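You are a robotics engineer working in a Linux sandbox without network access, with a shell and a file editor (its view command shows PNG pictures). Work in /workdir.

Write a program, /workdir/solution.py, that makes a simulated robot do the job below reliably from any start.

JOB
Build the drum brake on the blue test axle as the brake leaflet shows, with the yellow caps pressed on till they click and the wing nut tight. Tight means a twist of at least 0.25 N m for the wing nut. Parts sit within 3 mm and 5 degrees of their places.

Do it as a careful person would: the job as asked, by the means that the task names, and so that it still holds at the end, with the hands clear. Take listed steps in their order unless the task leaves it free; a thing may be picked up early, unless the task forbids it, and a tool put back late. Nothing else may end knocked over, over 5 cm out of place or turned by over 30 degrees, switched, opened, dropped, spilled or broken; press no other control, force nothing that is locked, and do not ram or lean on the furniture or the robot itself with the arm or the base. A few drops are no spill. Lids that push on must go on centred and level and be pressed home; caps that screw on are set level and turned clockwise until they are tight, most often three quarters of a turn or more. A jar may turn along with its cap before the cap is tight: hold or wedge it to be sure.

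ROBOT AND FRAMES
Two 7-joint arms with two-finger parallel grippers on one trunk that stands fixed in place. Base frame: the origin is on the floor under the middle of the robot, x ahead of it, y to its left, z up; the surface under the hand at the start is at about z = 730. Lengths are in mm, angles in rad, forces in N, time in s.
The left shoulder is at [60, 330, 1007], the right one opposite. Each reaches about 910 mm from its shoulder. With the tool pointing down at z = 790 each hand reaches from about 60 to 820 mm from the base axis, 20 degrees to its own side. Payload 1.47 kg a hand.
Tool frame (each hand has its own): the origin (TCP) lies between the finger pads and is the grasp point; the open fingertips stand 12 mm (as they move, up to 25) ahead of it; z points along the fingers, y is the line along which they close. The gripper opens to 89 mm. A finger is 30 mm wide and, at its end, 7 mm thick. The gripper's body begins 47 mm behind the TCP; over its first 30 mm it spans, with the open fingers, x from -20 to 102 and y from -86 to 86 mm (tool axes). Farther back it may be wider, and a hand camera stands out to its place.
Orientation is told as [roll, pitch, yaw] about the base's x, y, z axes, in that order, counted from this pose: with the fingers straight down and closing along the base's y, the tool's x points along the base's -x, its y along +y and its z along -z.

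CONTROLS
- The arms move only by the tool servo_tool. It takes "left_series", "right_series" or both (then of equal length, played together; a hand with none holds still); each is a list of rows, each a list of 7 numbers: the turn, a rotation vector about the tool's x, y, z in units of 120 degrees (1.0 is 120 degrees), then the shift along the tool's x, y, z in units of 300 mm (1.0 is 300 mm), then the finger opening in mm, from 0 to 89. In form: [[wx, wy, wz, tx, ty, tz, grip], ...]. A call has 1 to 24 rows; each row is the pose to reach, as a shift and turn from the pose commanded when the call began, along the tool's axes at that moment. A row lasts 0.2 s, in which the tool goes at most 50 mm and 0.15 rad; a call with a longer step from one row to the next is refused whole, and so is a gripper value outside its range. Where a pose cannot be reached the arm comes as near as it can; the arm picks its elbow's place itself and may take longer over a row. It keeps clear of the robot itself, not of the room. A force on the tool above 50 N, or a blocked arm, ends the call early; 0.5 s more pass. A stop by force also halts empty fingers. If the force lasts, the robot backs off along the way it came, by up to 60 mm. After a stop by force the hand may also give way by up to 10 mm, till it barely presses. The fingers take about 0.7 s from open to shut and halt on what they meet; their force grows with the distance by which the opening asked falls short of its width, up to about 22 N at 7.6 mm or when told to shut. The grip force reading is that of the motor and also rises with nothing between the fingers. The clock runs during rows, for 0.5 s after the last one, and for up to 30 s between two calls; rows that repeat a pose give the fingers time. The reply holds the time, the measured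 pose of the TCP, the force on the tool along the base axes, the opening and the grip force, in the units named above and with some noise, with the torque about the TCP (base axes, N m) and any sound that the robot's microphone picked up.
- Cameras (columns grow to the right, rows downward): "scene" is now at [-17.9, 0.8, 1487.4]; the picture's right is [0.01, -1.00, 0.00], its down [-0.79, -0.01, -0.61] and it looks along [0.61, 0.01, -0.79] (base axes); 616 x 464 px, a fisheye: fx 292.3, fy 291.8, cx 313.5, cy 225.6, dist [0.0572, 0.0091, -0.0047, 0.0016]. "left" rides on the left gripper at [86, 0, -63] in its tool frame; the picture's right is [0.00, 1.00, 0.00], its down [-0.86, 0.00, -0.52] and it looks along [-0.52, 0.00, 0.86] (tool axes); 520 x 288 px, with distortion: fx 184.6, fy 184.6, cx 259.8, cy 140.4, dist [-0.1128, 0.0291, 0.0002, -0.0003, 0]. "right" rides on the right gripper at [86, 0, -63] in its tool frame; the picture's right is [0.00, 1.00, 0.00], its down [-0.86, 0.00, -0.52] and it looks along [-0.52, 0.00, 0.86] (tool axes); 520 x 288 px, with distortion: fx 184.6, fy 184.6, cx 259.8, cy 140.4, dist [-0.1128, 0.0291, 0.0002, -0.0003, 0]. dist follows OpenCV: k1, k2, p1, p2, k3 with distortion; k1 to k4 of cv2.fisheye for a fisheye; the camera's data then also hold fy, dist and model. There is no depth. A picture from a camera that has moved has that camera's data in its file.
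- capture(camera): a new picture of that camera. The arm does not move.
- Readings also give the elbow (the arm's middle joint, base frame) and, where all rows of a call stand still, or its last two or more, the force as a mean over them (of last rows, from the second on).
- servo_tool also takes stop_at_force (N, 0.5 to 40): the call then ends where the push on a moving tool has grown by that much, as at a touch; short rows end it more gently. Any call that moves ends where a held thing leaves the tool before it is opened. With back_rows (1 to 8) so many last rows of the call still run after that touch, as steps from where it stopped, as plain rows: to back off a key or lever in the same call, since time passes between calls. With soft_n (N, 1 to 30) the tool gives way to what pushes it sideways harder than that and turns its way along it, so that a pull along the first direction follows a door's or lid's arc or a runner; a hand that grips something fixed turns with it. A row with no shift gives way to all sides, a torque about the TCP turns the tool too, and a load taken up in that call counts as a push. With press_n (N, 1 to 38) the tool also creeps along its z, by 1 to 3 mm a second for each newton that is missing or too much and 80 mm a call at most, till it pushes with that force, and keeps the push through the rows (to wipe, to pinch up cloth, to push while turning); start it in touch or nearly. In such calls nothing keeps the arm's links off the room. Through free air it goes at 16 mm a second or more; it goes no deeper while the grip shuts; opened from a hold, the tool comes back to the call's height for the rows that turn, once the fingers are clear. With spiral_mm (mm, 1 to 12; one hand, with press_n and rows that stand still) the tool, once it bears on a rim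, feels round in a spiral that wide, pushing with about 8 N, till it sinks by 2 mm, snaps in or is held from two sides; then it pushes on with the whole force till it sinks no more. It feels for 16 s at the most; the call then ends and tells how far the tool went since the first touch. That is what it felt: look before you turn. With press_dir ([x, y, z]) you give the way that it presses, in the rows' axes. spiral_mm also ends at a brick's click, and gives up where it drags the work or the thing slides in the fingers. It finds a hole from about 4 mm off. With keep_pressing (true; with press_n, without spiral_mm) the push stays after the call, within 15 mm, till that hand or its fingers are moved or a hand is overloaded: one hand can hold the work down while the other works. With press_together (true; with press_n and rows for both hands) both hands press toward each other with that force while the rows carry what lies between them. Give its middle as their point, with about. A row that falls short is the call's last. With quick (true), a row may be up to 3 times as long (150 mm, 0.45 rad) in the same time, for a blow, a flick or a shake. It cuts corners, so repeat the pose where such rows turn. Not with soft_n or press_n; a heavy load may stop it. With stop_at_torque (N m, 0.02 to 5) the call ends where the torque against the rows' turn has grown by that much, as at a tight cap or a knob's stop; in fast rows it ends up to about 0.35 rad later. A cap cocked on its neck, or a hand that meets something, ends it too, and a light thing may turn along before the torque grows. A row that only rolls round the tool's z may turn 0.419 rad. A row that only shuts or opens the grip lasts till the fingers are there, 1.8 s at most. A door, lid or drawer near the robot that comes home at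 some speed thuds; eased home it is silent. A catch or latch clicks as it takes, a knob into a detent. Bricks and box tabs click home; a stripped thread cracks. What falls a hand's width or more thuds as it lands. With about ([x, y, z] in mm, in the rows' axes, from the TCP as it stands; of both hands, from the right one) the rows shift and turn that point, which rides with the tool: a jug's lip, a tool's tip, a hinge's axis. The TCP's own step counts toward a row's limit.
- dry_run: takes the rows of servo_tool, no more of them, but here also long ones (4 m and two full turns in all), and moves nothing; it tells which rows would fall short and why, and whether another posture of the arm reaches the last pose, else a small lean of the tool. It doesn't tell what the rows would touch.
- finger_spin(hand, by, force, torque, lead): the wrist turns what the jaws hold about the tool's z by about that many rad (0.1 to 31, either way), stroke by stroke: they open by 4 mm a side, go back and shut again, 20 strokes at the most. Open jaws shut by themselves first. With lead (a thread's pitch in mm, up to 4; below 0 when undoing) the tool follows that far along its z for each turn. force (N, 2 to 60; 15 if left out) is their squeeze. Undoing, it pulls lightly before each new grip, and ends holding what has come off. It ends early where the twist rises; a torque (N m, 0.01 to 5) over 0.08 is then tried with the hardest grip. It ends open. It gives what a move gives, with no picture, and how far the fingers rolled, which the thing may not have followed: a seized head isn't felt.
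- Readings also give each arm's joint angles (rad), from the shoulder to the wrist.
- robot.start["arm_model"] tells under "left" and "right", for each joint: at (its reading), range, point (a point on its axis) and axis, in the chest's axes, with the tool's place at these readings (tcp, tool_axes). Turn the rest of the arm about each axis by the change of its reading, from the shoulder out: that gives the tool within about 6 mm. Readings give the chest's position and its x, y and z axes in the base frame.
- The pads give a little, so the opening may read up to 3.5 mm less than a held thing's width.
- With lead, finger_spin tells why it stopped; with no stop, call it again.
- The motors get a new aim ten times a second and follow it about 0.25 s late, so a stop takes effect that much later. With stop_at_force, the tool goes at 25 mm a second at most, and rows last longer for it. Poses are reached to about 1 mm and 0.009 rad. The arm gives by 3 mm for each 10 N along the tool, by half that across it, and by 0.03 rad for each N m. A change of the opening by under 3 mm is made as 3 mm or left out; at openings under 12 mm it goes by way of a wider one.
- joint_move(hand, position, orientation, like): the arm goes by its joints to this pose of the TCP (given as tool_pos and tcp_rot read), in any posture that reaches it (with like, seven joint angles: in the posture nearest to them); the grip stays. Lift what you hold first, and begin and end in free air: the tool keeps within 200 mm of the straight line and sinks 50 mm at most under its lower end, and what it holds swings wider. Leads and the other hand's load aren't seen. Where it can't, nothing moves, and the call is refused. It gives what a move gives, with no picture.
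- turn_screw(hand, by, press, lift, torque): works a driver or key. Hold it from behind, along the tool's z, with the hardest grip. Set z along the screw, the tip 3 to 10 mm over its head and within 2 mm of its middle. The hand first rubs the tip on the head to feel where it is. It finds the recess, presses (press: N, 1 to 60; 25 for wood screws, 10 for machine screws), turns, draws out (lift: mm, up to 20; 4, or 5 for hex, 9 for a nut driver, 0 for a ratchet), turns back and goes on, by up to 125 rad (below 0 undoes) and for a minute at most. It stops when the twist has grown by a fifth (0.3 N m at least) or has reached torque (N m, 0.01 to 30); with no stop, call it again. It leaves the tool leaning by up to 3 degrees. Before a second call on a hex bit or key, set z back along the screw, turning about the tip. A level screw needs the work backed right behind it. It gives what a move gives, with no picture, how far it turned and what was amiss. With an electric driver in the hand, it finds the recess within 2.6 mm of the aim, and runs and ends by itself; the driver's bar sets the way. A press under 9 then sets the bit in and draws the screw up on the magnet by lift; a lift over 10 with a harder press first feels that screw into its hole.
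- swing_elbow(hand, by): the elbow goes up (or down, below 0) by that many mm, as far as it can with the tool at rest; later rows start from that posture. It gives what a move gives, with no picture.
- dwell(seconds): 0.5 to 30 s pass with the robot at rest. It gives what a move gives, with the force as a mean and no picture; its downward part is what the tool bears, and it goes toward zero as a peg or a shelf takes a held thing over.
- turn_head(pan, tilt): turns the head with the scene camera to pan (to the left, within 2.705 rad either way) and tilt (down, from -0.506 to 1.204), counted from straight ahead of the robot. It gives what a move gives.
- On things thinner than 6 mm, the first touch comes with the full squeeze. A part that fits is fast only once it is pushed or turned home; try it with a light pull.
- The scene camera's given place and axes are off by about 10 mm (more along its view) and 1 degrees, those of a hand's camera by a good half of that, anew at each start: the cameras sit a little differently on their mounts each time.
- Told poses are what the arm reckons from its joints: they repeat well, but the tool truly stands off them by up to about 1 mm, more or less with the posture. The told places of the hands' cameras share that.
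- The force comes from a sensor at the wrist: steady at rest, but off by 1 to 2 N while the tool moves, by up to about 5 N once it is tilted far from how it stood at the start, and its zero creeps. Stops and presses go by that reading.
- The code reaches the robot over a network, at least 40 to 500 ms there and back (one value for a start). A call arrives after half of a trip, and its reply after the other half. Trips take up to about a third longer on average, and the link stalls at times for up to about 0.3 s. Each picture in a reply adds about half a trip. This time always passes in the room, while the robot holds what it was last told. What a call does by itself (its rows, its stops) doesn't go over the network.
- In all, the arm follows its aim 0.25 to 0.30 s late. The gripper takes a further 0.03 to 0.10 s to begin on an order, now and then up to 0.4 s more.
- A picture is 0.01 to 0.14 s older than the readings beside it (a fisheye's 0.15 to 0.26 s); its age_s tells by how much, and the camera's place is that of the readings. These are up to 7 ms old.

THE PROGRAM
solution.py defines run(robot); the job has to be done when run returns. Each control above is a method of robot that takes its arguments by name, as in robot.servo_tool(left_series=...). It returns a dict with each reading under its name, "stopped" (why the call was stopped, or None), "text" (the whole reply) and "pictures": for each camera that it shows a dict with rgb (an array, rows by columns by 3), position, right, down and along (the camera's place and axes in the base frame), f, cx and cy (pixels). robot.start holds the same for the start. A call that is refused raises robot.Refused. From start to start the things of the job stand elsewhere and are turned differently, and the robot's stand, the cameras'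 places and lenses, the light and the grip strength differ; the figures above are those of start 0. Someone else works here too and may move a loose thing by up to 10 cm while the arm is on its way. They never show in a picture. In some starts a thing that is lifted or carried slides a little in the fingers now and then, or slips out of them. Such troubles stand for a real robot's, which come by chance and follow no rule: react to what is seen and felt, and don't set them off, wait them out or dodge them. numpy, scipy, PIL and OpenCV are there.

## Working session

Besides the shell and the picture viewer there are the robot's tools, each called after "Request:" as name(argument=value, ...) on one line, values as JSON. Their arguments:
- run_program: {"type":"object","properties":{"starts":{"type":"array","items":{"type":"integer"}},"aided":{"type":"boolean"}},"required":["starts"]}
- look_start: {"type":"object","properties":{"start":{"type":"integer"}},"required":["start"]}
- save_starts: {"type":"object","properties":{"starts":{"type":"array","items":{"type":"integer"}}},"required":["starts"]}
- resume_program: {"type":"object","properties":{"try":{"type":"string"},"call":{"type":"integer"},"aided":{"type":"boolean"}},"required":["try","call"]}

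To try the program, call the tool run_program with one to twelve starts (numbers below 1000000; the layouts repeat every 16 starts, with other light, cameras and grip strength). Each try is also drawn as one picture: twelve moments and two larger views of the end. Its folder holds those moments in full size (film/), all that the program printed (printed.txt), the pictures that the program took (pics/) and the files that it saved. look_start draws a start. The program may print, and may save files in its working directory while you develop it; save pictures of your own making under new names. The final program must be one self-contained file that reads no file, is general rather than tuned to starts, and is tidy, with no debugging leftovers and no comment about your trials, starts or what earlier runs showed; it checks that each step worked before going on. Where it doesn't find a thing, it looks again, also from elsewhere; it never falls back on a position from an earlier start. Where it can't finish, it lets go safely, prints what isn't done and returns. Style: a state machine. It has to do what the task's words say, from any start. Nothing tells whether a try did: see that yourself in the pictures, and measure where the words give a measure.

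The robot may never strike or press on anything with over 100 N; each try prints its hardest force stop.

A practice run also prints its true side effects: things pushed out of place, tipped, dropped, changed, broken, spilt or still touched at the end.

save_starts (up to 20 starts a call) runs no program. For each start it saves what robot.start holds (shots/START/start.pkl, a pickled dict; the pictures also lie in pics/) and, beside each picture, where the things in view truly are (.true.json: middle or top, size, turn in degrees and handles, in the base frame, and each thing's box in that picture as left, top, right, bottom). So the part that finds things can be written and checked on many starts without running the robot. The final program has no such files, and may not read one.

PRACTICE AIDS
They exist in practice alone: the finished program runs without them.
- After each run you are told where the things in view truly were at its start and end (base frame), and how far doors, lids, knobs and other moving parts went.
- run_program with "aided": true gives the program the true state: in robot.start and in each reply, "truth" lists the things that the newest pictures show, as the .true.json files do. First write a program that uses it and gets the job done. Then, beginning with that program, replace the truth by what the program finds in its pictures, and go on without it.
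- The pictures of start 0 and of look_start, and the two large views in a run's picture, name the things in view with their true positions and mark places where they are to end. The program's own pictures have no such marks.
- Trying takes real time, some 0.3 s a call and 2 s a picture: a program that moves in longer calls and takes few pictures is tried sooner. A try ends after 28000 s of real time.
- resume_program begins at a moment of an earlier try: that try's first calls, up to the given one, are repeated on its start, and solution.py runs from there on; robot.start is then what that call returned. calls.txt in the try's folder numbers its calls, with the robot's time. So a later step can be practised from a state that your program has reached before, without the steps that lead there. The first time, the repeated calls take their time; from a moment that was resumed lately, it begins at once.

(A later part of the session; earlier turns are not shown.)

```bash
cd /workdir; sed -n '1280,1400p' runs/049_start508/calls.txt | awk '{printf "%s:%s:%s ", $1,$2,$4}'; echo; cat dev/res.py; cat dev/x_dev.py; cat dev/mk.sh
```

```text
1280:2241.0:servo_tool 1281:2241.4:capture 1282:2242.2:dry_run 1283:2247.0:servo_tool 1284:2247.4:capture 1285:2248.2:dry_run 1286:2252.9:servo_tool 1287:2253.4:capture 1288:2256.9:dry_run 1289:2262.7:servo_tool 1290:2263.8:servo_tool 1291:2264.3:capture 1292:2264.9:dry_run 1293:2266.7:servo_tool 1294:2267.2:capture 1295:2267.8:dry_run 1296:2270.1:servo_tool 1297:2270.5:capture 1298:2271.3:dry_run 1299:2271.9:dry_run 1300:2274.1:servo_tool 1301:2274.5:capture 1302:2275.2:dry_run 1303:2277.0:servo_tool 1304:2277.4:capture 1305:2278.1:dry_run 1306:2280.3:servo_tool 1307:2280.7:capture 1308:2281.3:dry_run 1309:2282.2:dry_run 1310:2284.2:servo_tool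 1311:2285.6:servo_tool 1312:2288.4:servo_tool 1313:2289.8:servo_tool 1314:2291.2:servo_tool 1315:2293.2:servo_tool 1316:2295.2:servo_tool 1317:2298.2:servo_tool 1318:2298.7:dry_run 1319:2300.2:servo_tool 1320:2301.4:servo_tool 1321:2301.9:dry_run 1322:2305.8:servo_tool 1323:2306.2:capture 1324:2306.9:dry_run 1325:2311.5:servo_tool 1326:2312.0:capture 1327:2312.8:dry_run 1328:2316.7:servo_tool 1329:2317.2:capture 1330:2317.9:dry_run 1331:2321.9:servo_tool 1332:2322.3:capture 1333:2325.1:dry_run 1334:2327.9:servo_tool 1335:2328.4:capture 1336:2329.1:dry_run 1337:2334.0:servo_tool 1338:2334.4:capture 1339:2335.2:dry_run 1340:2339.2:servo_tool 1341:2339.6:capture 1342:2342.1:dry_run 1343:2346.6:servo_tool 1344:2347.0:capture 1345:2347.6:dry_run 1346:2349.4:servo_tool 1347:2349.9:capture 1348:2350.5:dry_run 1349:2352.7:servo_tool 1350:2353.1:capture 1351:2353.8:dry_run 1352:2354.3:dry_run 1353:2356.5:servo_tool 1354:2357.0:capture 1355:2357.6:dry_run 1356:2359.4:servo_tool 1357:2359.9:capture 1358:2360.5:dry_run 1359:2362.7:servo_tool 1360:2363.2:capture 1361:2363.8:dry_run 1362:2364.7:dry_run 1363:2366.7:servo_tool 1364:2368.1:servo_tool 1365:2370.9:servo_tool 1366:2372.3:servo_tool 1367:2374.3:servo_tool 1368:2376.1:servo_tool 1369:2379.1:servo_tool 1370:2379.6:dry_run 1371:2381.8:servo_tool 1372:2382.2:capture 1373:2384.4:servo_tool 1374:2387.1:servo_tool 1375:2388.4:servo_tool 1376:2390.5:servo_tool 1377:2398.1:servo_tool 1378:2399.7:servo_tool 1379:2400.9:servo_tool 1380:2402.7:servo_tool 1381:2403.9:servo_tool 1382:2405.2:servo_tool 1383:2405.7:dry_run 1384:2408.3:servo_tool 1385:2408.8:capture 1386:2409.5:dry_run 1387:2414.3:servo_tool 1388:2414.7:capture 1389:2415.4:dry_run 1390:2420.2:servo_tool 1391:2420.7:capture 1392:2423.8:dry_run 1393:2429.6:servo_tool 1394:2431.4:servo_tool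 1395:2431.8:capture 1396:2432.5:dry_run 1397:2434.3:servo_tool 1398:2434.7:capture 1399:2435.4:dry_run 1400:2437.6:servo_tool 
# res.py TRY CALL [state] [extra.py]: builds solution.py so that it goes on from a snapshot of that try
import sys,pickle,zlib,base64,glob,os
run=glob.glob('/workdir/runs/%s*'%sys.argv[1])[0]; call=int(sys.argv[2])
d=pickle.load(open(run+'/states.pkl','rb'))
c=[s for s in d['states'] if s['call']<=call and s['state']==(sys.argv[3] if len(sys.argv)>3 else 'choose')][-1]
print(c['state'],c['call'],c['steps'])
g=d['ground']; g={k:v for k,v in g.items() if k not in('bare','redness')}
blob=base64.b64encode(zlib.compress(pickle.dumps(dict(snap=c,ground=g,call=call)),9)).decode()
open('x_resume.py','w').write('\nimport zlib as _z, base64 as _b\n_RESUME = _pk.loads(_z.decompress(_b.b64decode(%r)))\n'%blob+(open(sys.argv[4]).read() if len(sys.argv)>4 else ''))
os.system('sh mk.sh x_resume.py')


# ---- development hooks (not part of the final program)
import resource as _rs, fcntl as _fc, os as _os, pickle as _pk, time as _tm, traceback as _tb
np.set_printoptions(precision=2, suppress=True, linewidth=200)
_LOG = open('trace.txt', 'w'); _JL = open('joints.txt', 'w'); _N = [0, 0.0]; _PICS = []; _T0 = _tm.process_time(); _R0 = _tm.time()
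_print = print
def _w(*a): _print(*a, file=_LOG, flush=True)
def _d(T): return 'None' if T is None else '%s%s' % (T[:3, 3].round(1), np.degrees(Rotation.from_matrix(T[:3, :3]).as_euler('xyz')).round(1))
def print(*a):
    _w('   PRINT', *a)
    e = __import__('sys').exc_info()[1]
    if isinstance(e, (ArithmeticError, LookupError, ValueError)): _w(_tb.format_exc()); _print(_tb.format_exc()[-700:])
    if not str(a[0]).startswith('check') and 'fitted' not in str(a[0]): _print(*a)
class _Rob:
    def __init__(s, r): s.r = r; s.Refused = r.Refused; s.start = r.start
    def __getattr__(s, n):
        def f(**k):
            out = getattr(s.r, n)(**k); _N[0] += 1; _N[1] = out.get('t', _N[1])
            if n in ('joint_move', 'swing_elbow'): _w('    ', n, _N[0], k['hand'], out['stopped'], out[k['hand'] + '_joint angles'], out[k['hand'] + '_elbow'], out[k['hand'] + '_tool_pos'], out[k['hand'] + '_wrist_force'], out['text'][:200] if out['stopped'] else '')
            if n == 'servo_tool':
                side = 'left' if 'left_series' in k else 'right'; _print(_N[0], side, *out[side + '_joint angles'], *out[side + '_elbow'], *out[side + '_tool_pos'], *out[side + '_tcp_rot'], file=_JL, flush=True)
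            if n == 'dry_run' and 'short' in out['text']: _w('     dry:', out['text'][:230])
            if n == 'servo_tool' and (out['stopped'] or out.get('heard') or _N[2:] and _N[2]):
                side = 'left' if 'left_series' in k else 'right'; h = _JOB.hands[side == 'right']
                _w('     #%d' % _N[0], {a: b for a, b in k.items() if 'series' not in a and a != 'press_dir'}, len(k[side + '_series']), apply(inv(_JOB.axle), out[side + '_tool_pos']).round(1), 'F', (np.array(out[side + '_wrist_force']) - h.idle[0]).round(1), 'M', (np.array(out[side + '_ft_torque']) - h.idle[1]).round(3) * 1000, 'w', out[side + '_gripper_width'], (out['stopped'] or '')[:40], out.get('heard') or '', (out['stopped'] or '')[28:150] if 'spiral_mm' in k else '')
            return out
        return f
_look = Hand.look
def _lk(s):
    p = _look(s); p.number = _N[0]; _PICS.append((_N[0], s.side, s.width)); _w('     pic', _N[0], s.side); return p
Hand.look = _lk
_near = Finder.near
def _nr(s, kind, T, **k):
    f = _near(s, kind, T, **k); _w('     near', kind.name, 'score %.0f match %.2f moved %.1f' % (f.score, f.match, kind.apart(f.T, T)), _d(f.T)); return f
Finder.near = _nr
_expl = Finder.explain
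def _ex(s, cloud, kinds):
    fs = _expl(s, cloud, kinds)
    if fs: _w('     cloud', len(cloud), cloud.mean(0).round(), '; '.join('%s %.0f %.2f' % (f.kind.name, f.score, f.match) for f in fs[:3]), _d(fs[0].T))
    return fs
Finder.explain = _ex
_rec = Job.recognise
def _rc(s, pictures, *a):
    if len(pictures) < 12: return _rec(s, pictures, *a)
    while True:
        for k in range(2):
            with open('/tmp/survey%d.lock' % k, 'w') as f:
                try: _fc.flock(f, _fc.LOCK_EX | _fc.LOCK_NB)
                except OSError: continue
                out = _rec(s, pictures, *a)
                for p in pictures: p.__dict__.pop('tones', 0), p.__dict__.pop('contrasts', 0)
                __import__('ctypes').CDLL(None).malloc_trim(0)
                return out
        __import__('select').select([], [], [], 2)
Job.recognise = _rc
_rg = Job.review_grasp
def _rg2(s):
    g = s.hand.grasp; _rg(s); _w('     regrasp', untwist(s.hand.grasp @ inv(g)).round(2))
Job.review_grasp = _rg2
_sk = Job.spring_sits_true
def _sk2(s):
    v = _sk(s); _w('     sits true', v); return v
Job.spring_sits_true = _sk2
def tilt(T): return math.acos(np.clip(T[2, 2], -1, 1))
_STATES = []; _RESUME = _EXTRA = _SKEW = None
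def _snapshot(j, name):
    return dict(state=name, call=_N[0], axle=j.axle, board=j.board, parts=[(p.name, p.T, p in j.done, p.fast) for p in j.parts], steps=13 - len(j.done), done=[j.parts.index(p) for p in j.done], more=(list(j.hints), j.clearing, j.shaken),
                part=j.parts.index(j.part) if j.part else None, hand=j.hand.side if j.hand else None, 
                hands=[(h.mount, h.wood) for h in j.hands])
def _hook(name):
    f = getattr(Job, name)
    def g(s):
        _STATES.append(_snapshot(s, name)); _N[2:] = [name in ('insert', 'drop_on', 'seat_shoe', 'turn_in_place', 'fasten', 'set_down', 'press', 'push_cap', 'close_shoes')]
        _w('%s #%d t%.0f cpu%.0f' % (name.upper(), _N[0], _N[1], _tm.process_time() - _T0), s.part.name if s.part and name != 'choose' else '', s.hand.joints[:3] if s.hand and name in ('pick', 'recover') else '')
        if name in ('choose', 'give_up'): _pk.dump(dict(states=_STATES, pics=_PICS, ground=s.ground and s.ground.__dict__), open('states.pkl', 'wb'))
        if name == 'check': _w('     off', untwist(inv(s.seat_of(s.step)) @ s.part.T).round(2))
        out = f(s)
        if name == 'decide' and s.plan:
            p = s.plan; _w('     plan', p.hand.side, 'cost %.2f' % p.cost, 'w', p.grasp.width, 'open', p.opening, p.release, 'fall %.1f' % p.fall, 'tool', _d(p.grasp.tool @ pose(R=DOWN)), 'goal', _d(p.goal))
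        if name == 'measure_seat' and _SKEW: s.seat = _SKEW(s)
        if name == 'measure_seat' and s.step.carrier == 'shoes': _w('     posts', [apply(inv(s.axle) @ s.fitted(n).T, (34 * k, s.step.seat[1], 0))[:2] for n, k in SHOES.items()])
        if name == 'measure_seat': _w('     axle', _d(s.axle), 'seat', _d(inv(s.axle) @ s.seat))
        if name == 'pick' and s.hand.load: _w('     held w', s.hand.width, 'grasp err', untwist(s.hand.grasp @ s.plan.grasp.tool).round(2))
        return out
    g.__name__ = name; setattr(Job, name, g)
for _n in 'find_base survey choose search inspect decide measure_seat close_shoes audit take_back make_room extract pick set_down insert drop_on seat_shoe turn_in_place press push_cap fasten check lose recover give_up finish'.split():
    _hook(_n)
def run(robot):
    global _JOB
    _JOB = j = Job(_Rob(robot))
    if _RESUME and robot.start['t'] > 5:
        c = _RESUME['snap']; _N[0] = _RESUME['call']; j.axle, j.board = c['axle'], c['board']; j.hints, j.clearing, j.shaken = c.get('more', ([], False, False))
        for p, v in zip(j.parts, c['parts']): p.T, p.fast = v[1], len(v) > 3 and v[3]
        j.done = [j.parts[k] for k in c.get('done', [k for k, v in enumerate(c['parts']) if v[2]])]; j.part = None if c['part'] is None else j.parts[c['part']]
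        j.hand = c['hand'] and j.hands[c['hand'] == 'right']
        for h, v in zip(j.hands, c['hands']):
            h.mount, h.wood = v[:2]
        j.ground = Ground.__new__(Ground); j.ground.__dict__.update(_RESUME['ground'])
        j.find_base = (lambda: _EXTRA(j)) if _EXTRA else getattr(j, c['state'])
    try: j.run()
    except Exception: _w(_tb.format_exc()); _print(_tb.format_exc()[-900:])
    g = j.ground
    _pk.dump(dict(states=_STATES, pics=_PICS, ground=g and g.__dict__), open('states.pkl', 'wb'))
    _print('left', 13 - len(j.done), 'rss', _rs.getrusage(0).ru_maxrss // 1024, 'cpu %.0f' % (_tm.process_time() - _T0), 'real %.0f' % (_tm.time() - _R0), _tm.strftime('%H:%M'))
cd /workdir/dev; cat p[0-9][0-9]_*.py x_dev.py $1 > ../solution.py; python3 -m py_compile ../solution.py
```

```bash
cd /workdir/dev; cat dv.py; cat p20_parts.py | sed -n 60,170p
```

```text
# development helpers on top of the real modules
import json,glob,sys,os,time
sys.path.insert(0,'/workdir/dev')
_src=''.join(open(f).read() for f in sorted(glob.glob('/workdir/dev/p[0-9][0-9]_*.py')))
exec(compile(_src,'sol','exec'))
np.set_printoptions(precision=2,suppress=True,linewidth=200)
def tilt(T): return math.acos(np.clip(T[2,2],-1,1))
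class FakeHand:
    def __init__(s,side='right',mount=None): s.side=side; s.mount=np.eye(4) if mount is None else np.array(mount); s.width=89
def load(f,hand,opening=89):
    d=json.load(open(f[:-4]+'.json')); d['rgb']=cv2.imread(f)[...,::-1]
    if hand: hand.width=opening
    p=Picture(d,hand); p.name=f.split('/')[-1][:-4]; p.raw=d['rgb']; return p
def pics(run,hand,*ns,opening=89): return [load(glob.glob(f'/workdir/runs/{run}*/pics/{n:03d}_*.png')[0],hand,opening) for n in ns]
def show(p,things=(),sc=3,size=None,others=(),mask=False,crop=True):
    uvs=[p.project(apply(T,p.outline(s,T,others)[0])) for s,T in things]; al=np.vstack(uvs) if uvs else np.zeros((0,2))
    lo,hi=np.array([0,0]),p.size
    if crop and len(al): lo=np.clip(al.min(0)-12,0,p.size-20).astype(int); hi=np.clip(al.max(0)+12,lo+10,p.size).astype(int)
    if size: sc=min(size[0]/(hi[0]-lo[0]),size[1]/(hi[1]-lo[1]))
    im=(255*(p.raw[...,::-1]/255)**0.8).astype(np.uint8)
    if mask: im[~p.unmasked]=im[~p.unmasked]//2+np.array([90,0,90],np.uint8)
    im=cv2.resize(im[lo[1]:hi[1],lo[0]:hi[0]],None,fx=sc,fy=sc,interpolation=cv2.INTER_CUBIC)
    for uv,c in zip(uvs,[(0,255,0),(255,255,0),(255,0,255),(0,128,255)]*9):
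        for u in (uv-lo+0.5)*sc-0.5: cv2.circle(im,(int(u[0]*16),int(u[1]*16)),int(min(13,6*sc)),c,-1,cv2.LINE_AA,4)
    cv2.putText(im,p.name,(4,14),0,0.45,(255,255,255),1); return im
def sheet(ims,cols,out='/workdir/pics/m.png'):
    H=max(i.shape[0] for i in ims); W=max(i.shape[1] for i in ims)
    g=np.zeros(((len(ims)+cols-1)//cols*H,cols*W,3),np.uint8)
    for k,i in enumerate(ims): g[k//cols*H:k//cols*H+i.shape[0],k%cols*W:k%cols*W+i.shape[1]]=i
    cv2.imwrite(out,g)
def desc(T): return '%s rpy %s'%(T[:3,3],np.degrees(Rotation.from_matrix(T[:3,:3]).as_euler('xyz')))
import pickle
def loadlog(run):
    log=pickle.load(open(glob.glob(f'/workdir/runs/{run}*/log.pkl')[0],'rb'))
    H={'left':FakeHand('left'),'right':FakeHand('right'),None:None}; out=[]
    for k,(tag,side,w,d) in enumerate(log):
        h=H[side]
        if h: h.width=w
        p=Picture(d,h); p.name=f'{k}{side[0] if side else "s"}'; p.raw=d['rgb']; p.tag=tag; p.side=side; out.append(p)
    return H,out
NAMES={'backing plate':'plate','brake cam':'cam','leading shoe':'leading shoe','trailing shoe':'trailing shoe','return spring':'spring','link plate':'link','axle sleeve':'sleeve','brake drum':'drum','axle washer':'washer','pin cap':'cap','wing nut':'nut','brake parts board':'board'}
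def truth(k):
    out={}
    for f in glob.glob(f'/workdir/shots/{k%16}/pics/*.true.json'):
        d=json.load(open(f))
        for t in (d if isinstance(d,list) else d.get('things',d)):
            if t['name'] in NAMES: out[(t['name'],tuple(t['centre']))]=t
    res=[]
    for t in out.values():
        kind=NAMES[t['name']]; R=rz(rad(t['yaw'])); res.append((kind,pose(np.array(t['centre'])-R@SHAPES[kind].middle,R),t))
    return res
def calibrated(run):
    H,P=loadlog(run); f='/workdir/dev/cache_%s.pkl'%run
    if os.path.exists(f): c=pickle.load(open(f,'rb'))
    else:
        near=blue_patches(P[0])[0][0][:3,3]; c={}
        for s in ('left','right'):
            A=calibrate(H[s],[p for p in P if p.side==s and p.tag=='calib'],near); c[s]=(A,H[s].mount,H[s].wood)
        pickle.dump(c,open(f,'wb'))
    for s in c: H[s].axle,H[s].mount,H[s].wood=c[s]
    return H,P[1:]
def session(run, upto=10**9, since=0):
    """pictures of a try with the hands' calibration of its last state"""
    d=glob.glob(f'/workdir/runs/{run}*')[0]; S=pickle.load(open(d+'/states.pkl','rb')); last=S['states'][-1]
    H={s:FakeHand(s,v[0]) for s,v in zip(('left','right'),last['hands'])}
    for h,v in zip(H.values(),last['hands']): h.wood=v[1]
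    files=[f for f in sorted(glob.glob(d+'/pics/*.png'),key=lambda f:int(f.split('/')[-1].split('_')[0])) if 'scene' not in f and '/000_' not in f]
    P=[]
    for f,(n,side,w) in zip(files,S['pics']):
        if since<=n<=upto: p=load(f,H[side],w); p.number=n; p.side=side; P.append(p)
    g=Ground.__new__(Ground); g.__dict__.update(S['ground'] or {})
    return S['states'],H,P,g
    'drum': Shape(rod('red', 62.1, 0, 38.8, 56.8), rod('red', 14.9, 33.3, 51.6, 6.5),
                  *[block('red', 13.5, 57.2, -5.5, 5.5, 33.3, 38.7, R=rz(rad(90 + 72 * k))) for k in range(5)],
                  step=2.5),
    'washer': Shape(rod('brass', 14.8, 0, 2.5, 6.6), step=1.5),
    'nut': Shape(rod('steel', 11.4, 0, 10.9, 6.2), *[Slab('steel', WING, -2, 2, R=rz(a) @ rx(PI / 2)) for a in (0, PI)],
                 step=1.5),
}


def resting(down):
    """The turn that brings a direction of a thing straight down."""
    down = unit(np.array(down, float) + [1e-6, 0, 0])
    return turn(unit(np.cross(down, -UP)) * math.acos(np.clip(-down[2], -1, 1)))


class Kind:
    """What is known of a kind of part.

    It looks the same after 1/spins of a turn (0: any turn) and, with flips, upside down.  downs are its
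    directions that may point down at rest.  A grip is a middle, the line of closing and the width;
    bites tell how far past that middle the fingertips may go, the best first.  Let go within the angle
    topple of upright, it falls onto its foot."""

    def __init__(self, name, spins, flips, downs, grips, bites, topple):
        self.name, self.shape, self.spins, self.grips, self.bites = name, SHAPES[name], spins, grips, bites
        self.topple, self.large = topple, self.shape.radius > 50
        self.tone = np.bincount(self.shape.skin[2]).argmax()
        self.rests = [resting(down) for down in downs]
        self.flips = [np.eye(3), rx(PI)][:1 + flips]
        self.twins = [rz(2 * PI * k / (spins or 24)) @ flip for flip in self.flips for k in range(spins or 24)]

    def about_middle(self, R):
        return pose(self.shape.middle - R @ self.shape.middle, R)

    def apart(self, A, B):
        """How far the points of the part lie apart at two poses, at most, if what looks alike counts as alike."""
        points = self.shape.creases[0][::7] - self.shape.middle
        shift = apply(A, self.shape.middle) - apply(B, self.shape.middle)
        turns = np.array(self.twins)
        if not self.spins:
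            turns = np.array([flip @ rz(heading(M[:2, 0] + M[1::-1, 1] * [1, -1]))
                              for flip in self.flips for M in [(B[:3, :3] @ flip).T @ A[:3, :3]]])
        gaps = shift + points @ (A[:3, :3] - B[:3, :3] @ turns).swapaxes(1, 2)
        return float(np.linalg.norm(gaps, axis=2).max(1).min())

    def levelled(self, R):
        """The nearest turn at which the part stands on one of its ends."""
        return resting(R[:, 2] * -np.sign(R[2, 2] + 1e-9)) @ R

    def depth(self, R):
        """How far the part reaches below its middle when turned by R."""
        return float(-((self.shape.points - self.shape.middle) @ R[2]).min())

    def headings(self, rest):
        """The turns about the vertical that make a resting part look different."""
        period = 2 * PI
        if abs(rest[2, 2]) > 0.99:
            period = period / self.spins if self.spins else 0.01
        count = math.ceil(period * self.shape.radius / 5.5)
        return [rz(a) @ rest for a in np.linspace(0, period, count, endpoint=False)]


def round_grips(z, width, step=15, first=0.0):
    return [((0, 0, z), rz(rad(a))[:, 0], width) for a in np.arange(first, 180, step)]


def shoe_grips(side):
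    outward = [np.array([side * math.cos(a), math.sin(a), 0]) for a in np.radians([0, -28, 22, -54, 40])]
    by_the_rim = [(50.1 * out + z * UP, out, 9.7) for out in outward for z in (17, 1.2)]
    return [*by_the_rim, ((50 * side, 0, 10.85), (0, 0, 1), 21.7)]


UPRIGHT = (0, 0, -1)
KINDS = {kind.name: kind for kind in (
    Kind('plate', 1, False, [UPRIGHT, (0, -0.27, 0.96)], round_grips(12, 27.6, 45, 22.5), (5, 3), 0.6),
    Kind('cam', 2, False, [UPRIGHT, (0.95, 0, 0.3), (0, 1, 0)],
         [((0, 0, 36), (1, 0, 0), 7.6), ((0, 0, 36), (0, 1, 0), 19.4), ((0, 0, 29), (0, 1, 0), 19.4)], (6, 3), 0),
    *[Kind(name, 1, False, [UPRIGHT, UP, (1, 0, 0), (-1, 0, 0)], shoe_grips(side), (2, 4), 0.8)
      for name, side in (('leading shoe', 1), ('trailing shoe', -1))],
    Kind('spring', 2, True, [UPRIGHT, (0, 0.55, -0.83), (0, -0.55, -0.83)],
         [((0, 0, 0), (1, 0, 0), 79),
          *[((x, 0, 0), rx(rad(a))[:, 1], 9.4) for x in (0, -18, 18) for a in range(-60, 61, 20)]], (3.6,), 0),
    Kind('link', 2, True, [UPRIGHT],
         [((0, 0, 1.35), (0, 1, 0), 17), ((0, 0, 1.35), (1, 0, 0), 43)], (3.6, 2.3, 1.05), 0.6),
    Kind('cap', 0, False, [UPRIGHT, (1, 0, 0), UP], round_grips(5.5, 14.6), (3, 1.5), 0.45),
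    Kind('sleeve', 0, True, [UPRIGHT, (1, 0, 0)],
         [grip for z in (13.9, 20, 7.8) for grip in round_grips(z, 21.8, 20)], (2, 5), 0.4),
    Kind('drum', 5, False, [UPRIGHT, UP], round_grips(45, 29.8, 18), (5, 3.5), 0.6),
    Kind('washer', 0, True, [UPRIGHT], round_grips(1.25, 29.6), (3.6, 2.2, 0.95), 0.6),
    Kind('nut', 2, False, [UPRIGHT, (0, 0.84, 0.54), (0, 1, 0), UP],
         [*[((0, 0, 6), rz(rad(a))[:, 1], 22.8) for a in (0, -16, 16)], ((0, 0, 21), (1, 0, 0), 48.6)], (3, 1.5), 0.6))}

# The steps of the leaflet.  seat: where the part goes in the axle's frame; catches: the heights above
# that at which it may catch on a pin; fall: from how high it may be let go; lean: how far the tool may lean.
Step = namedtuple('Step', 'name carrier seat catches fall lean')
STEPS = [Step('plate', 'axle', (0, 0, 30), (78, 16.3), 3, 0.3),
         Step('cam', 'plate', (0, -42, 15), (21.6,), 12, 1.0),
         Step('leading shoe', 'plate', (0, 0, 35), (28.4, 20.8), 4, 0.45),
         Step('trailing shoe', 'plate', (0, 0, 35), (28.4, 20.8), 4, 0.45),
         Step('spring', 'shoes', (0, -22, 50), (), 12, 0.01),
         Step('spring', 'shoes', (0, 22, 50), (), 12, 0.01),
         Step('link', 'plate', (0, 42, 57), (11.4,), 6, 0.25),
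         Step('cap', 'plate', (13, 42, 60), (8.4,), 0, 0.45),
         Step('cap', 'plate', (-13, 42, 60), (8.4,), 0, 0.45),
         Step('sleeve', 'axle', (0, 0, 46), (62,), 25, 0.45),
         Step('drum', 'axle', (0, 0, 40), (34.7, 17), 4, 0.3),
         Step('washer', 'axle', (0, 0, 92), (16,), 8, 0.45),
         Step('nut', 'axle', (0, 0, 94.5), (13.5,), 0, 0.01)]
THREAD, PITCH = 10.5, 1.8
```

```bash
cd /workdir/dev; cat p40_find.py | sed -n 130,344p
```

```text
        self.murky = behind & (ground.lookup(ground.clear, floor) < 6)
        usual = np.where(self.murky, tones[GREYS].max(0), -20)
        present = np.array([cv2.dilate((labels == tone).view(np.uint8), disc(2)) > 0 for tone in range(len(TONES))])
        present[GREYS] |= present[-1] & present[0]
        usual = np.maximum(usual, np.where(present, tones, -20).max(0))
        self.valid = picture.unmasked & ~(behind & ground.lookup(ground.foreign, floor))
        self.maps = np.concatenate([np.clip(tones - usual, -25, 25), picture.contrasts]) * self.valid
        best = np.maximum(tones.max(0) - 10, usual + 7)
        self.odd = np.dstack([(tones[family].max(0) > best) & self.valid for family in FAMILIES])
        known = np.zeros((BINS, *keys.shape), np.uint8)
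        for shape, T in things:
            points, tangents, real = shape.lines(apply(inv(T), picture.eye))
            real &= self.exposed(apply(T, points), 5)
            pixels, normals, _ = picture.across(T, points[real], tangents[real])
            known[(bin_of(normals), *np.rint(pixels).astype(int).T[::-1])] = 1
        known |= np.roll(known, 1, 0) | np.roll(known, -1, 0)
        old = np.array([cv2.dilate(layer, disc(2)) for layer in known]) > 0
        self.maps[len(TONES):][old] = 0
        self.old = np.packbits(old, 0, 'little')[0]

    def exposed(self, points, slack):
        """Which points show in the picture with no known thing before them."""
        picture = self.picture
        return picture.shows(points) & (np.linalg.norm(points - picture.eye, axis=-1)
                                        < picture.lookup(self.depth, picture.project(points)) + slack)

    def scan(self, shape, turns, places):
        """A rough score for each turn of a shape with its middle at each of the places, which lie close together."""
        picture, centre = self.picture, places.mean(0)
        shifts = np.rint(picture.project(places) - picture.project(centre)).astype(int)
        middle = np.rint(picture.project(centre)).astype(int)
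        reach = np.abs(picture.project(centre + shape.radius * np.vstack([np.eye(3), -np.eye(3)])) - middle).max()
        half = int(1.5 * reach + np.abs(shifts).max() + 2)
        u, v = np.clip(middle + np.arange(-half, half + 1)[:, None], 0, picture.size - 1).T
        window = self.maps.take(v, 1).take(u, 2)
        window *= self.depth[np.ix_(v, u)] > np.linalg.norm(centre - picture.eye) - shape.radius - 12
        side, scores = 2 * half + 1, []
        offsets, which = np.unique(shifts @ [1, side], return_inverse=True)
        for R in turns:
            points, tangents, lengths, spots, tones, areas = shape.aspect((picture.eye - centre) @ R)
            T = pose(centre, R)
            edge, normals, _ = picture.across(T, points, tangents)
            cells = np.rint(np.vstack([edge, picture.project(apply(T, spots))])).astype(int) - middle + half
            index = np.r_[len(TONES) + bin_of(normals), tones] * side * side + cells @ [1, side]
            values = window.take(index[:, None] + offsets, mode='clip')
            scores.append(np.float32(np.r_[lengths, areas] / 10) @ np.float32(values))
        return np.array(scores)[:, which]

    def weigh(self, shape, T):
        """The score of one pose, the length of its edges that the picture bears out, and that of all of them."""
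        picture, T = self.picture, T @ pose(shape.middle)
        points, tangents, lengths, spots, tones, areas = shape.aspect(apply(inv(T), picture.eye))
        pixels, normals, _ = picture.across(T, points, tangents)
        offset, weight = picture.nearest_edges(pixels, normals, 1.5)
        u, v = np.clip(np.rint(pixels).astype(int), 0, picture.size - 1).T
        fresh = self.old[v, u] >> bin_of(normals) & 1 == 0
        lengths = lengths * (self.exposed(apply(T, points), 6) & self.valid[v, u] & fresh)
        u, v = np.clip(np.rint(picture.project(apply(T, spots))).astype(int), 0, picture.size - 1).T
        areas = areas * (self.exposed(apply(T, spots), 6) & self.valid[v, u])
        met = lengths @ (weight / (1 + offset ** 4))
        score = EDGE_WORTH * (met - 0.35 * lengths.sum()) + areas @ self.maps[tones, v, u] / 10
        return np.array([score, met, lengths.sum()])


def grounded(shape, T, things):
    """The pose of a part that rests close to a level face, put right down on it."""
    points = apply(T, shape.points)
    bottom = points[:, 2].min()
    feet, levels = points[points[:, 2] < bottom + 0.4, :2], [TABLE] if bottom < TABLE + 3.5 else []
    for other, at in things:
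        faces = apply(at, other.skin[0][other.skin[1] @ at[2, :3] > 0.999])
        faces = faces[(np.abs(faces[:, 2] - bottom - 0.5) < 4)
                      & (np.linalg.norm(faces[:, :2] - feet.mean(0), axis=1) < shape.radius)]
        levels += list(faces[cKDTree(feet).query(faces[:, :2])[0] < 2.5, 2])
    return shifted(T, UP * (np.median(levels) - bottom)) if levels else T


class Find(namedtuple('Find', 'score match kind T')):
    @property
    def convincing(self):
        return self.match > 0.42 and self.score > 12 * self.kind.shape.radius

    @property
    def certain(self):
        return self.match > (0.72 if self.kind.large else 0.62)

    @property
    def merit(self):
        return max(self.score, 0) * self.match


class Finder:
    """Tells where parts lie, from a set of pictures."""
    LEVELS = TABLE + np.array([3, 8, 13, 19, 26, 34, 41, 50, 59, 68, 80, 93])

    def __init__(self, pictures, things, ground):
        self.pictures, self.things, self.ground = pictures, things, ground
        self.known = np.vstack([apply(T, shape.skin[0]) for shape, T in things])
        self.clues = cache(lambda picture: Clues(picture, things, ground))

    def clouds(self, low, high):
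        """Clouds of points in a stretch of the table that most views show as something new, each with its tones."""
        xy = level_grid(low, high, 3.0)
        points = np.stack([at_height(xy, z) for z in self.LEVELS], 2)
        under = np.full(xy.shape[:2], TABLE)
        cells = np.rint((self.known[:, :2] - low) / 3).astype(int)
        inside = ((cells >= 0) & (cells < under.shape)).all(1)
        np.maximum.at(under, tuple(cells[inside].T), self.known[inside, 2])
        over = ndimage.binary_dilation(self.ground.table, iterations=6) & ~self.ground.foreign
        ceiling = ndimage.maximum_filter(under, 7) + 42
        room = self.ground.lookup(over, xy)[..., None] & (self.LEVELS < ceiling[..., None])
        seen, odd = np.zeros((2, *room.shape, len(FAMILIES)))
        for picture in self.pictures:
            near = room & (np.linalg.norm(xy - picture.eye[:2], axis=2) < 0.95 * (picture.eye[2] - TABLE))[..., None]
            if near.any():
                clues, pixels = self.clues(picture), picture.project(points[near])
                shown = (clues.exposed(points[near], 3) & picture.lookup(clues.valid, pixels))[:, None]
                murky = np.outer(picture.lookup(clues.murky, pixels), [family is GREYS for family in FAMILIES])
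                seen[near] += shown & ~murky
                odd[near] += shown & picture.lookup(clues.odd, pixels)
        found = []
        for family, filled in zip(FAMILIES, np.moveaxis((odd >= 2) & (odd > 0.6 * seen), 3, 0)):
            labels = ndimage.label(ndimage.binary_dilation(filled.any(2)))[0]
            found += [(points[filled & (labels == number)[..., None]], family) for number in range(1, labels.max() + 1)]
        return sorted((entry for entry in found if len(entry[0]) >= 8), key=lambda entry: -len(entry[0]))

    def judge(self, kind, T, views, others):
        """Scores a pose, after raising it out of whatever it has sunk into."""
        T = shifted(T, UP * max(0, (grounded(kind.shape, T, others) - T)[2, 3] - 1))
        score, met, length = sum(self.clues(view).weigh(kind.shape, T) for view in views)
        return Find(score / len(views), met / max(length, 30), kind, T)

    def refine(self, kind, T, views, reaches=(4, 3, 2, 1.5)):
        """Fits a pose in all ways, then lays the part down level if it rests nearly so."""
        shape, middle = kind.shape, apply(T, kind.shape.middle)
        others = [(other, at) for other, at in self.things
                  if np.linalg.norm(apply(at, other.middle) - middle) < other.radius + shape.radius + 40]
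        T = fit(shape, T, views, [3, 3, 3, 0.15, 0.15, 0.15], others, reaches)
        free = self.judge(kind, T, views, others)
        R = kind.levelled(T[:3, :3])
        if np.abs((shape.skin[0] - shape.middle) @ (R - T[:3, :3]).T).max() > 6:
            return free
        T = pose(apply(T, shape.middle) - R @ shape.middle, R)
        T = fit(shape, T, views, [2, 2, 2, 1e-4, 1e-4, 0.1], others, (2, 1.5))
        level = self.judge(kind, T, views, others)
        return level if level.score > free.score - 0.06 * abs(free.score) else free

    def tip(self, kind, T, views):
        """Tips a rough pose for as long as that fits better, as the part may lean on something."""
        shape = kind.shape
        R, middle = T[:3, :3], apply(T, shape.middle)
        angle = min(0.25, 5 / shape.radius)
        for _ in range(4):
            turns = [R] + [turn(sign * angle * axis) @ R for axis in np.eye(3) for sign in (-1, 1)]
            places = middle + np.mgrid[-3:3.1:1.5, -3:3.1:1.5, -3:3.1:1.5].reshape(3, -1).T
            scores = sum(self.clues(view).scan(shape, turns, places) for view in views)
            scores[1:] -= 0.02 * abs(scores.max())
            best, place = np.unravel_index(scores.argmax(), scores.shape)
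            R, middle = turns[best], places[place]
            if best == 0:
                break
        return pose(middle - R @ shape.middle, R)

    def search(self, kind, low, high, rests, views=None):
        """The best pose for a part whose middle lies between two corners."""
        shape, guesses = kind.shape, []
        tiles = np.maximum(1, np.rint((high - low)[:2] / 40)).astype(int)
        size = (high - low)[:2] / tiles
        for tile in np.ndindex(*tiles):
            xy = level_grid(low[:2] + size * tile, low[:2] + size * tile + size, 2.2 + shape.radius / 40).reshape(-1, 2)
            close = np.linalg.norm(self.known[:, :2] - xy.mean(0), axis=1) < size.max() / 2 + 0.6 * shape.radius
            under = self.known[close, 2]
            for rest in rests:
                turns, depth = kind.headings(rest), kind.depth(rest)
                floors = np.arange(TABLE, min(under.max(initial=TABLE) + 2, max(high[2] - depth, TABLE + 1)), 4.0)
                floors = floors[floors + depth > min(low[2], floors[-1] + depth - 1)]
                places = np.vstack([at_height(xy, floor + depth) for floor in floors])
                shown = views or best_views(self.pictures, places.mean(0), 4)
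                if shown:
                    scores = sum(self.clues(view).scan(shape, turns, places) for view in shown) / len(shown)
                    for k in np.argsort(-scores.max(1))[:3]:
                        T = pose(places[scores[k].argmax()] - turns[k] @ shape.middle, turns[k])
                        guesses.append((scores[k].max(), T))
        guesses, chosen = sorted(guesses, key=lambda guess: -guess[0]), []
        for score, T in guesses:
            if (len(chosen) < 3 and score > 0.7 * max(guesses[0][0], 1)
                    and all(kind.apart(T, other) > 8 for other in chosen)):
                chosen.append(T)
        finds = [self.refine(kind, self.tip(kind, T, shown), shown) for T in chosen
                 for shown in [views or best_views(self.pictures, apply(T, shape.middle), 4)] if shown]
        return max(finds, key=lambda find: find.score, default=None)

    def near(self, kind, T, upright=False):
        """The best pose for a part that is believed to lie about so."""
        middle, finds = apply(T, kind.shape.middle), [self.refine(kind, T, self.pictures)]
        if not (kind.large and finds[0].certain):
            rests = kind.rests[:1] if upright else kind.rests
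            finds += [self.search(kind, middle - 7, middle + 7, [rest], self.pictures) for rest in rests]
        return max(filter(None, finds), key=lambda find: find.merit)

    def explain(self, cloud, kinds):
        """The likeliest part in a cloud.  Small kinds wait while a large one may be in it."""
        low, high = cloud.min(0), cloud.max(0)
        span, finds = np.linalg.norm((high - low)[:2]), []
        kinds = [kind for kind in kinds if span > 0.8 * kind.shape.radius - 8
                 and len(cloud) > np.sort(kind.shape.high - kind.shape.low)[1:].prod() / 40]
        kinds = [kind for kind in kinds if kind.large and span > 80] or kinds
        for rests in (slice(1), slice(1, None)):
            for kind in kinds:
                play = np.maximum((high - low) / 2 - 0.6 * kind.shape.radius, 6 + 0.15 * kind.shape.radius)
                finds.append(self.search(kind, (low + high) / 2 - play, (low + high) / 2 + play, kind.rests[rests]))
            finds = sorted(filter(None, finds), key=lambda find: -find.merit)
            if finds and finds[0].kind.large and finds[0].match > 0.62:
                break
        return finds
```

```bash
cd /workdir; python3 - <<'EOF'
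import cv2, numpy as np
names=[1078,1104,1133,1136,1139,1187,1190,1193,1243,1246,1249,1297,1300,1303,1348,1351,1354,2662,2665,2668]
ims=[]
for n in names:
    im=cv2.imread(f'runs/049_start508/pics/{n}_left.png'); im=cv2.resize(im,(390,216)); cv2.putText(im,str(n),(4,16),0,0.6,(0,255,255),2); ims.append(im)
cv2.imwrite('dev/d508.png',np.vstack([np.hstack(ims[i:i+4]) for i in range(0,20,4)]))
EOF
```

```text
(no output)
```

View /workdir/dev/d508.png

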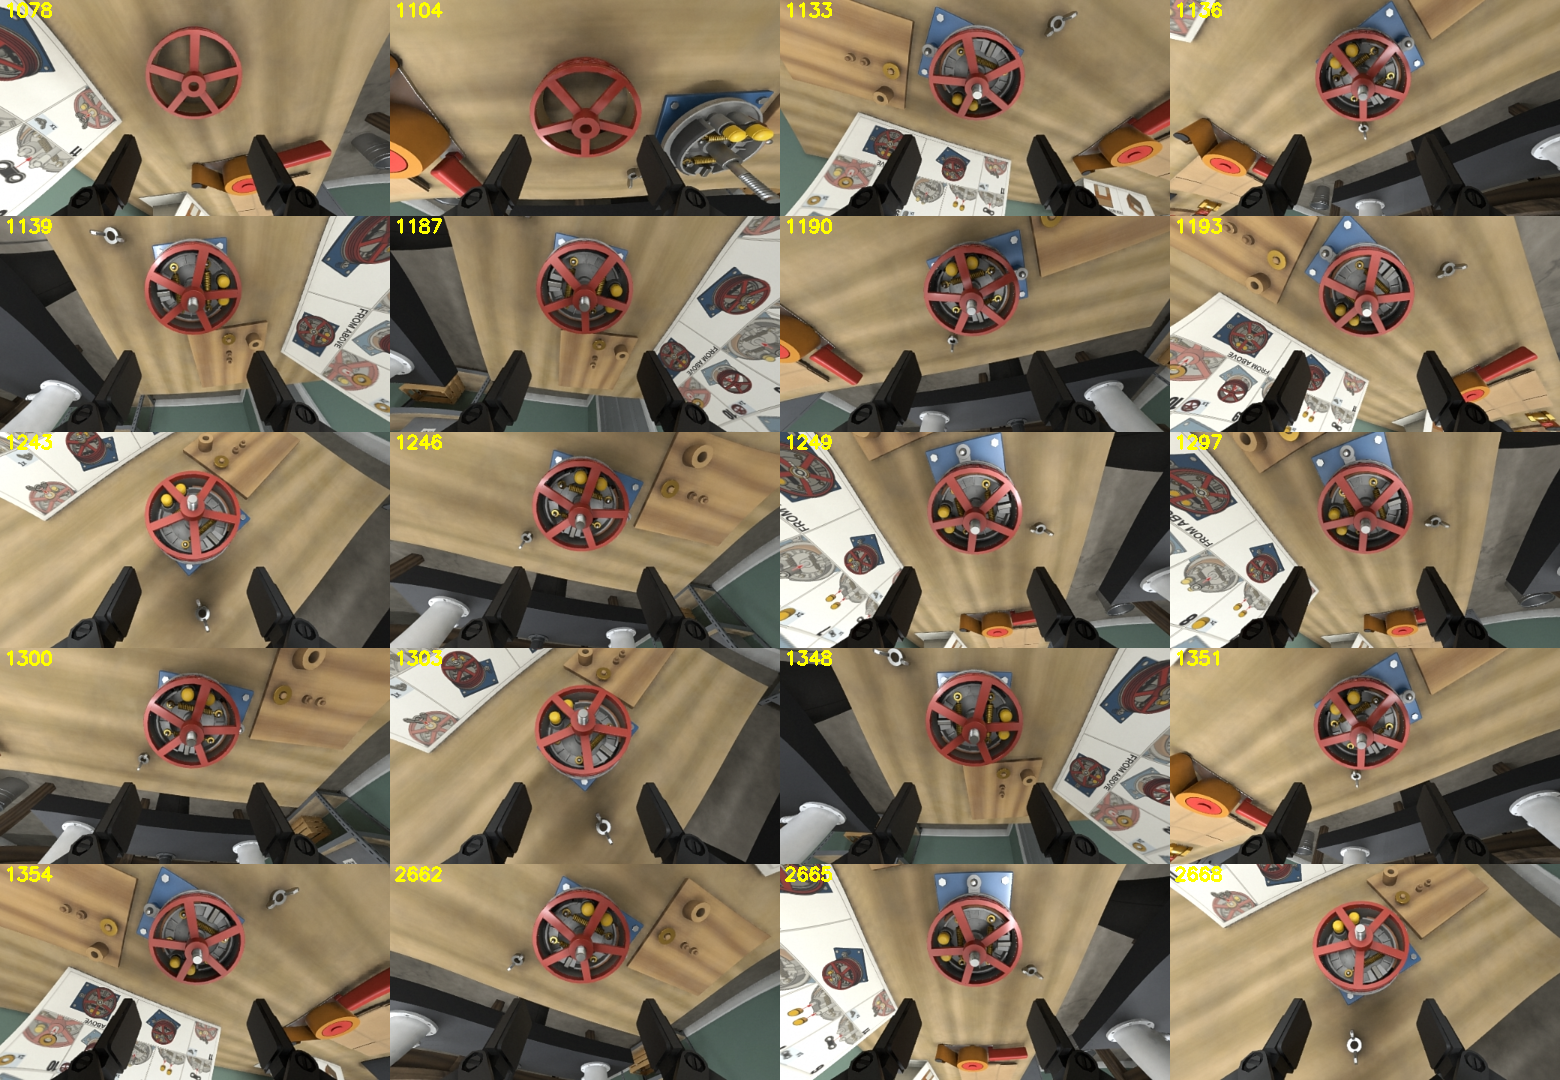

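```bash
cd /workdir/dev; cat p35_base.py; sed -n 1,252p p30_camera.py | grep -n "def \|class " ; ls ../runs/049_start508/pics | grep png | sort -n | head -40 | tr '\n' ' '; sed -n '/^def fit/,/^def edge_match/p' p30_camera.py
```

```text
# ---------------------------------------------------------------------------
# Finding the blue base, which also serves to calibrate the hands' cameras.
# ---------------------------------------------------------------------------

FOOT = Shape(SHAPES['base'].solids[0], step=4.0)
LEVEL = np.array([1, 1, 0.01, 1e-4, 1e-4, 1])


def blue_patches(picture):
    """The blue patches of about the base's size, the best first: pose and outline in the picture."""
    red, blue, _ = np.moveaxis(picture.colours(), 2, 0)
    found = []
    for limit in (0.72, 0.6, 0.5):
        mask = cv2.morphologyEx((blue - red > limit).astype(np.uint8), cv2.MORPH_CLOSE, np.ones((3, 3)))
        for contour in cv2.findContours(mask, cv2.RETR_EXTERNAL, cv2.CHAIN_APPROX_NONE)[0]:
            if cv2.contourArea(contour) > 60:
                points = picture.on_level(contour[:, 0], TABLE + 8)
                middle, sides, angle = cv2.minAreaRect(points[:, :2].astype(np.float32))
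                misfit = abs(math.log(max(sides) / 152)) + abs(math.log((min(sides) + 1) / 114))
                if misfit < 1.0 and 150 < middle[0] < 900 and abs(middle[1]) < 700:
                    T = pose([*middle, TABLE], rz(rad(angle + 90 * (sides[1] > sides[0]))))
                    found.append((misfit - limit, T, contour))
    return [entry[1:] for entry in sorted(found, key=lambda entry: entry[0])]


def edge_match(shape, T, pictures, others=(), reach=1.0):
    """The share of a thing's edges that the pictures bear out, and the length of those in view in pixels."""
    met = total = 0.0
    for picture in pictures:
        points, tangents = picture.outline(shape, T, others)
        if len(points):
            pixels, normals, length = picture.across(T, points, tangents)
            offset, weight = picture.nearest_edges(pixels, normals, reach + 0.5)
            met += (weight * length / (1 + (offset / reach) ** 4)).sum() * shape.step
            total += length.sum() * shape.step
    return met / max(total, 1), total


def calibrate(hand, pictures, near):
    """Fits the base and the hand's camera mount to views from all round; gives the axle's frame or None."""
    hand.mount, hand.wood = np.eye(4), wood_colour(pictures)
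    guesses, stencils = [], []
    for picture in pictures:
        for T, contour in blue_patches(picture):
            if np.linalg.norm(T[:3, 3] - near) < 70:
                stencil = copy.copy(picture)
                stencil.rgb = cv2.GaussianBlur(cv2.fillConvexPoly(np.zeros_like(picture.rgb), cv2.convexHull(contour),
                                                                  (200, 200, 200)), (0, 0), 1.0)
                guesses.append(T)
                stencils.append(stencil)
                break
    if len(guesses) < 3:
        return None
    yaws = np.array([heading(T[:, 0]) for T in guesses])
    usual = np.angle(np.exp(2j * yaws).sum()) / 2
    rough = pose(np.median([T[:3, 3] for T in guesses], 0), rz(usual + np.median(wrap(yaws - usual, PI))))
    centring = pose(-FOOT.middle * [1, 1, 0])
    rough = fit(FOOT, rough @ centring, stencils, LEVEL * [20, 20, 1, 1, 1, 0.2], reaches=(25, 18, 12, 8, 5, 3),
                calibrate=hand) @ inv(centring)
    base = SHAPES['base']
    T = max((rough @ pose(R=rz(a)) @ centring for a in (0, PI)),
            key=lambda T: edge_match(base, T, pictures, reach=2.5)[0])
    T = fit(base, T, pictures, LEVEL * [5, 5, 1, 1, 1, 0.05], reaches=(3, 3, 2, 2, 1.5, 1.5, 1.2, 1.2), calibrate=hand)
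    return T if edge_match(base, T, pictures)[0] > 0.4 else None
13:def fingertip(opening):
18:def finger_boxes(opening):
32:def box_corners(boxes):
45:def tenths(values):
49:def bin_of(normals):
53:class Picture:
54:    def __init__(self, data, hand=None):
65:    def logs(self):
70:    def colours(self):
79:    def camera(self):
83:    def eye(self):
87:    def tool(self):
90:    def pixels(self, local):
101:    def tones(self):
115:    def contrasts(self):
128:    def project(self, points):
131:    def rays(self, pixels):
139:    def on_level(self, pixels, z):
144:    def unmasked(self):
153:    def lookup(self, image, pixels):
157:    def sees(self, pixels):
160:    def shows(self, points):
164:    def hidden(self, points, things):
171:    def outline(self, shape, T, others=()):
179:    def across(self, T, points, tangents):
185:    def nearest_edges(self, pixels, normals, reach):
201:def wood_colour(pictures):
208:def twist(vector):
212:def untwist(T):
219:def fit(shape, T, pictures, spread, others=(), reaches=(3, 2, 1.5, 1.5), frame=None, calibrate=None):
000_left.png 000_right.png 000_scene.png 007_scene.png 011_left.png 014_left.png 018_left.png 022_left.png 025_left.png 029_left.png 041_left.png 045_left.png 048_left.png 052_left.png 055_left.png 059_left.png 062_left.png 066_left.png 069_left.png 073_left.png 079_right.png 083_right.png 089_right.png 092_right.png 096_right.png 099_right.png 103_right.png 107_right.png 110_right.png 115_right.png 118_right.png 121_right.png 125_right.png 128_right.png 132_right.png 135_right.png 139_right.png 143_right.png 146_right.png 150_right.png def fit(shape, T, pictures, spread, others=(), reaches=(3, 2, 1.5, 1.5), frame=None, calibrate=None):
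    """Moves a thing's pose till its edges lie on those of the pictures.

    spread tells how far it may shift along and turn about the axes of frame (by default the room's, at the
    thing's middle).  With calibrate, that hand's camera mount is fitted along with it."""
    frame = pose(apply(T, shape.middle)) if frame is None else frame
    held, change = inv(frame) @ T, np.eye(4)
    stiffness = 1 / np.r_[spread, MOUNT_SPREAD] ** 2
    free = 12 if calibrate else 6
    for step, reach in enumerate(reaches):
        pivot = frame @ change
        T = pivot @ held
        if step % 2 == 0:
            outlines = [picture.outline(shape, T, others) for picture in pictures]
        normal = np.diag(stiffness)
        pull = -stiffness * np.r_[untwist(change), untwist(calibrate.mount if calibrate else np.eye(4))]
        for picture, (points, tangents) in zip(pictures, outlines):
            if len(points) < 4:
                continue
            pixels, normals, length = picture.across(T, points, tangents)
            offset, weight = picture.nearest_edges(pixels, normals, reach)
            weight *= np.minimum(1, length * shape.step / 2) / (1 + (2.5 * offset / reach) ** 2)
            local = apply(inv(picture.camera) @ T, points)
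            gain = np.column_stack([((picture.pixels(local + 0.01 * axis) - pixels) * normals).sum(1) * 100
                                    for axis in np.eye(3)])
            own = gain @ picture.camera[:3, :3].T @ pivot[:3, :3]
            slopes = np.hstack([own, np.cross(apply(held, points), own), -gain, -np.cross(local, gain)])
            normal += slopes.T @ (slopes * weight[:, None])
            pull += slopes.T @ (weight * offset)
        move = np.linalg.solve(normal[:free, :free], pull[:free])
        change = change @ twist(move[:6])
        if calibrate:
            calibrate.mount = calibrate.mount @ twist(move[6:])
    return frame @ change @ held
```

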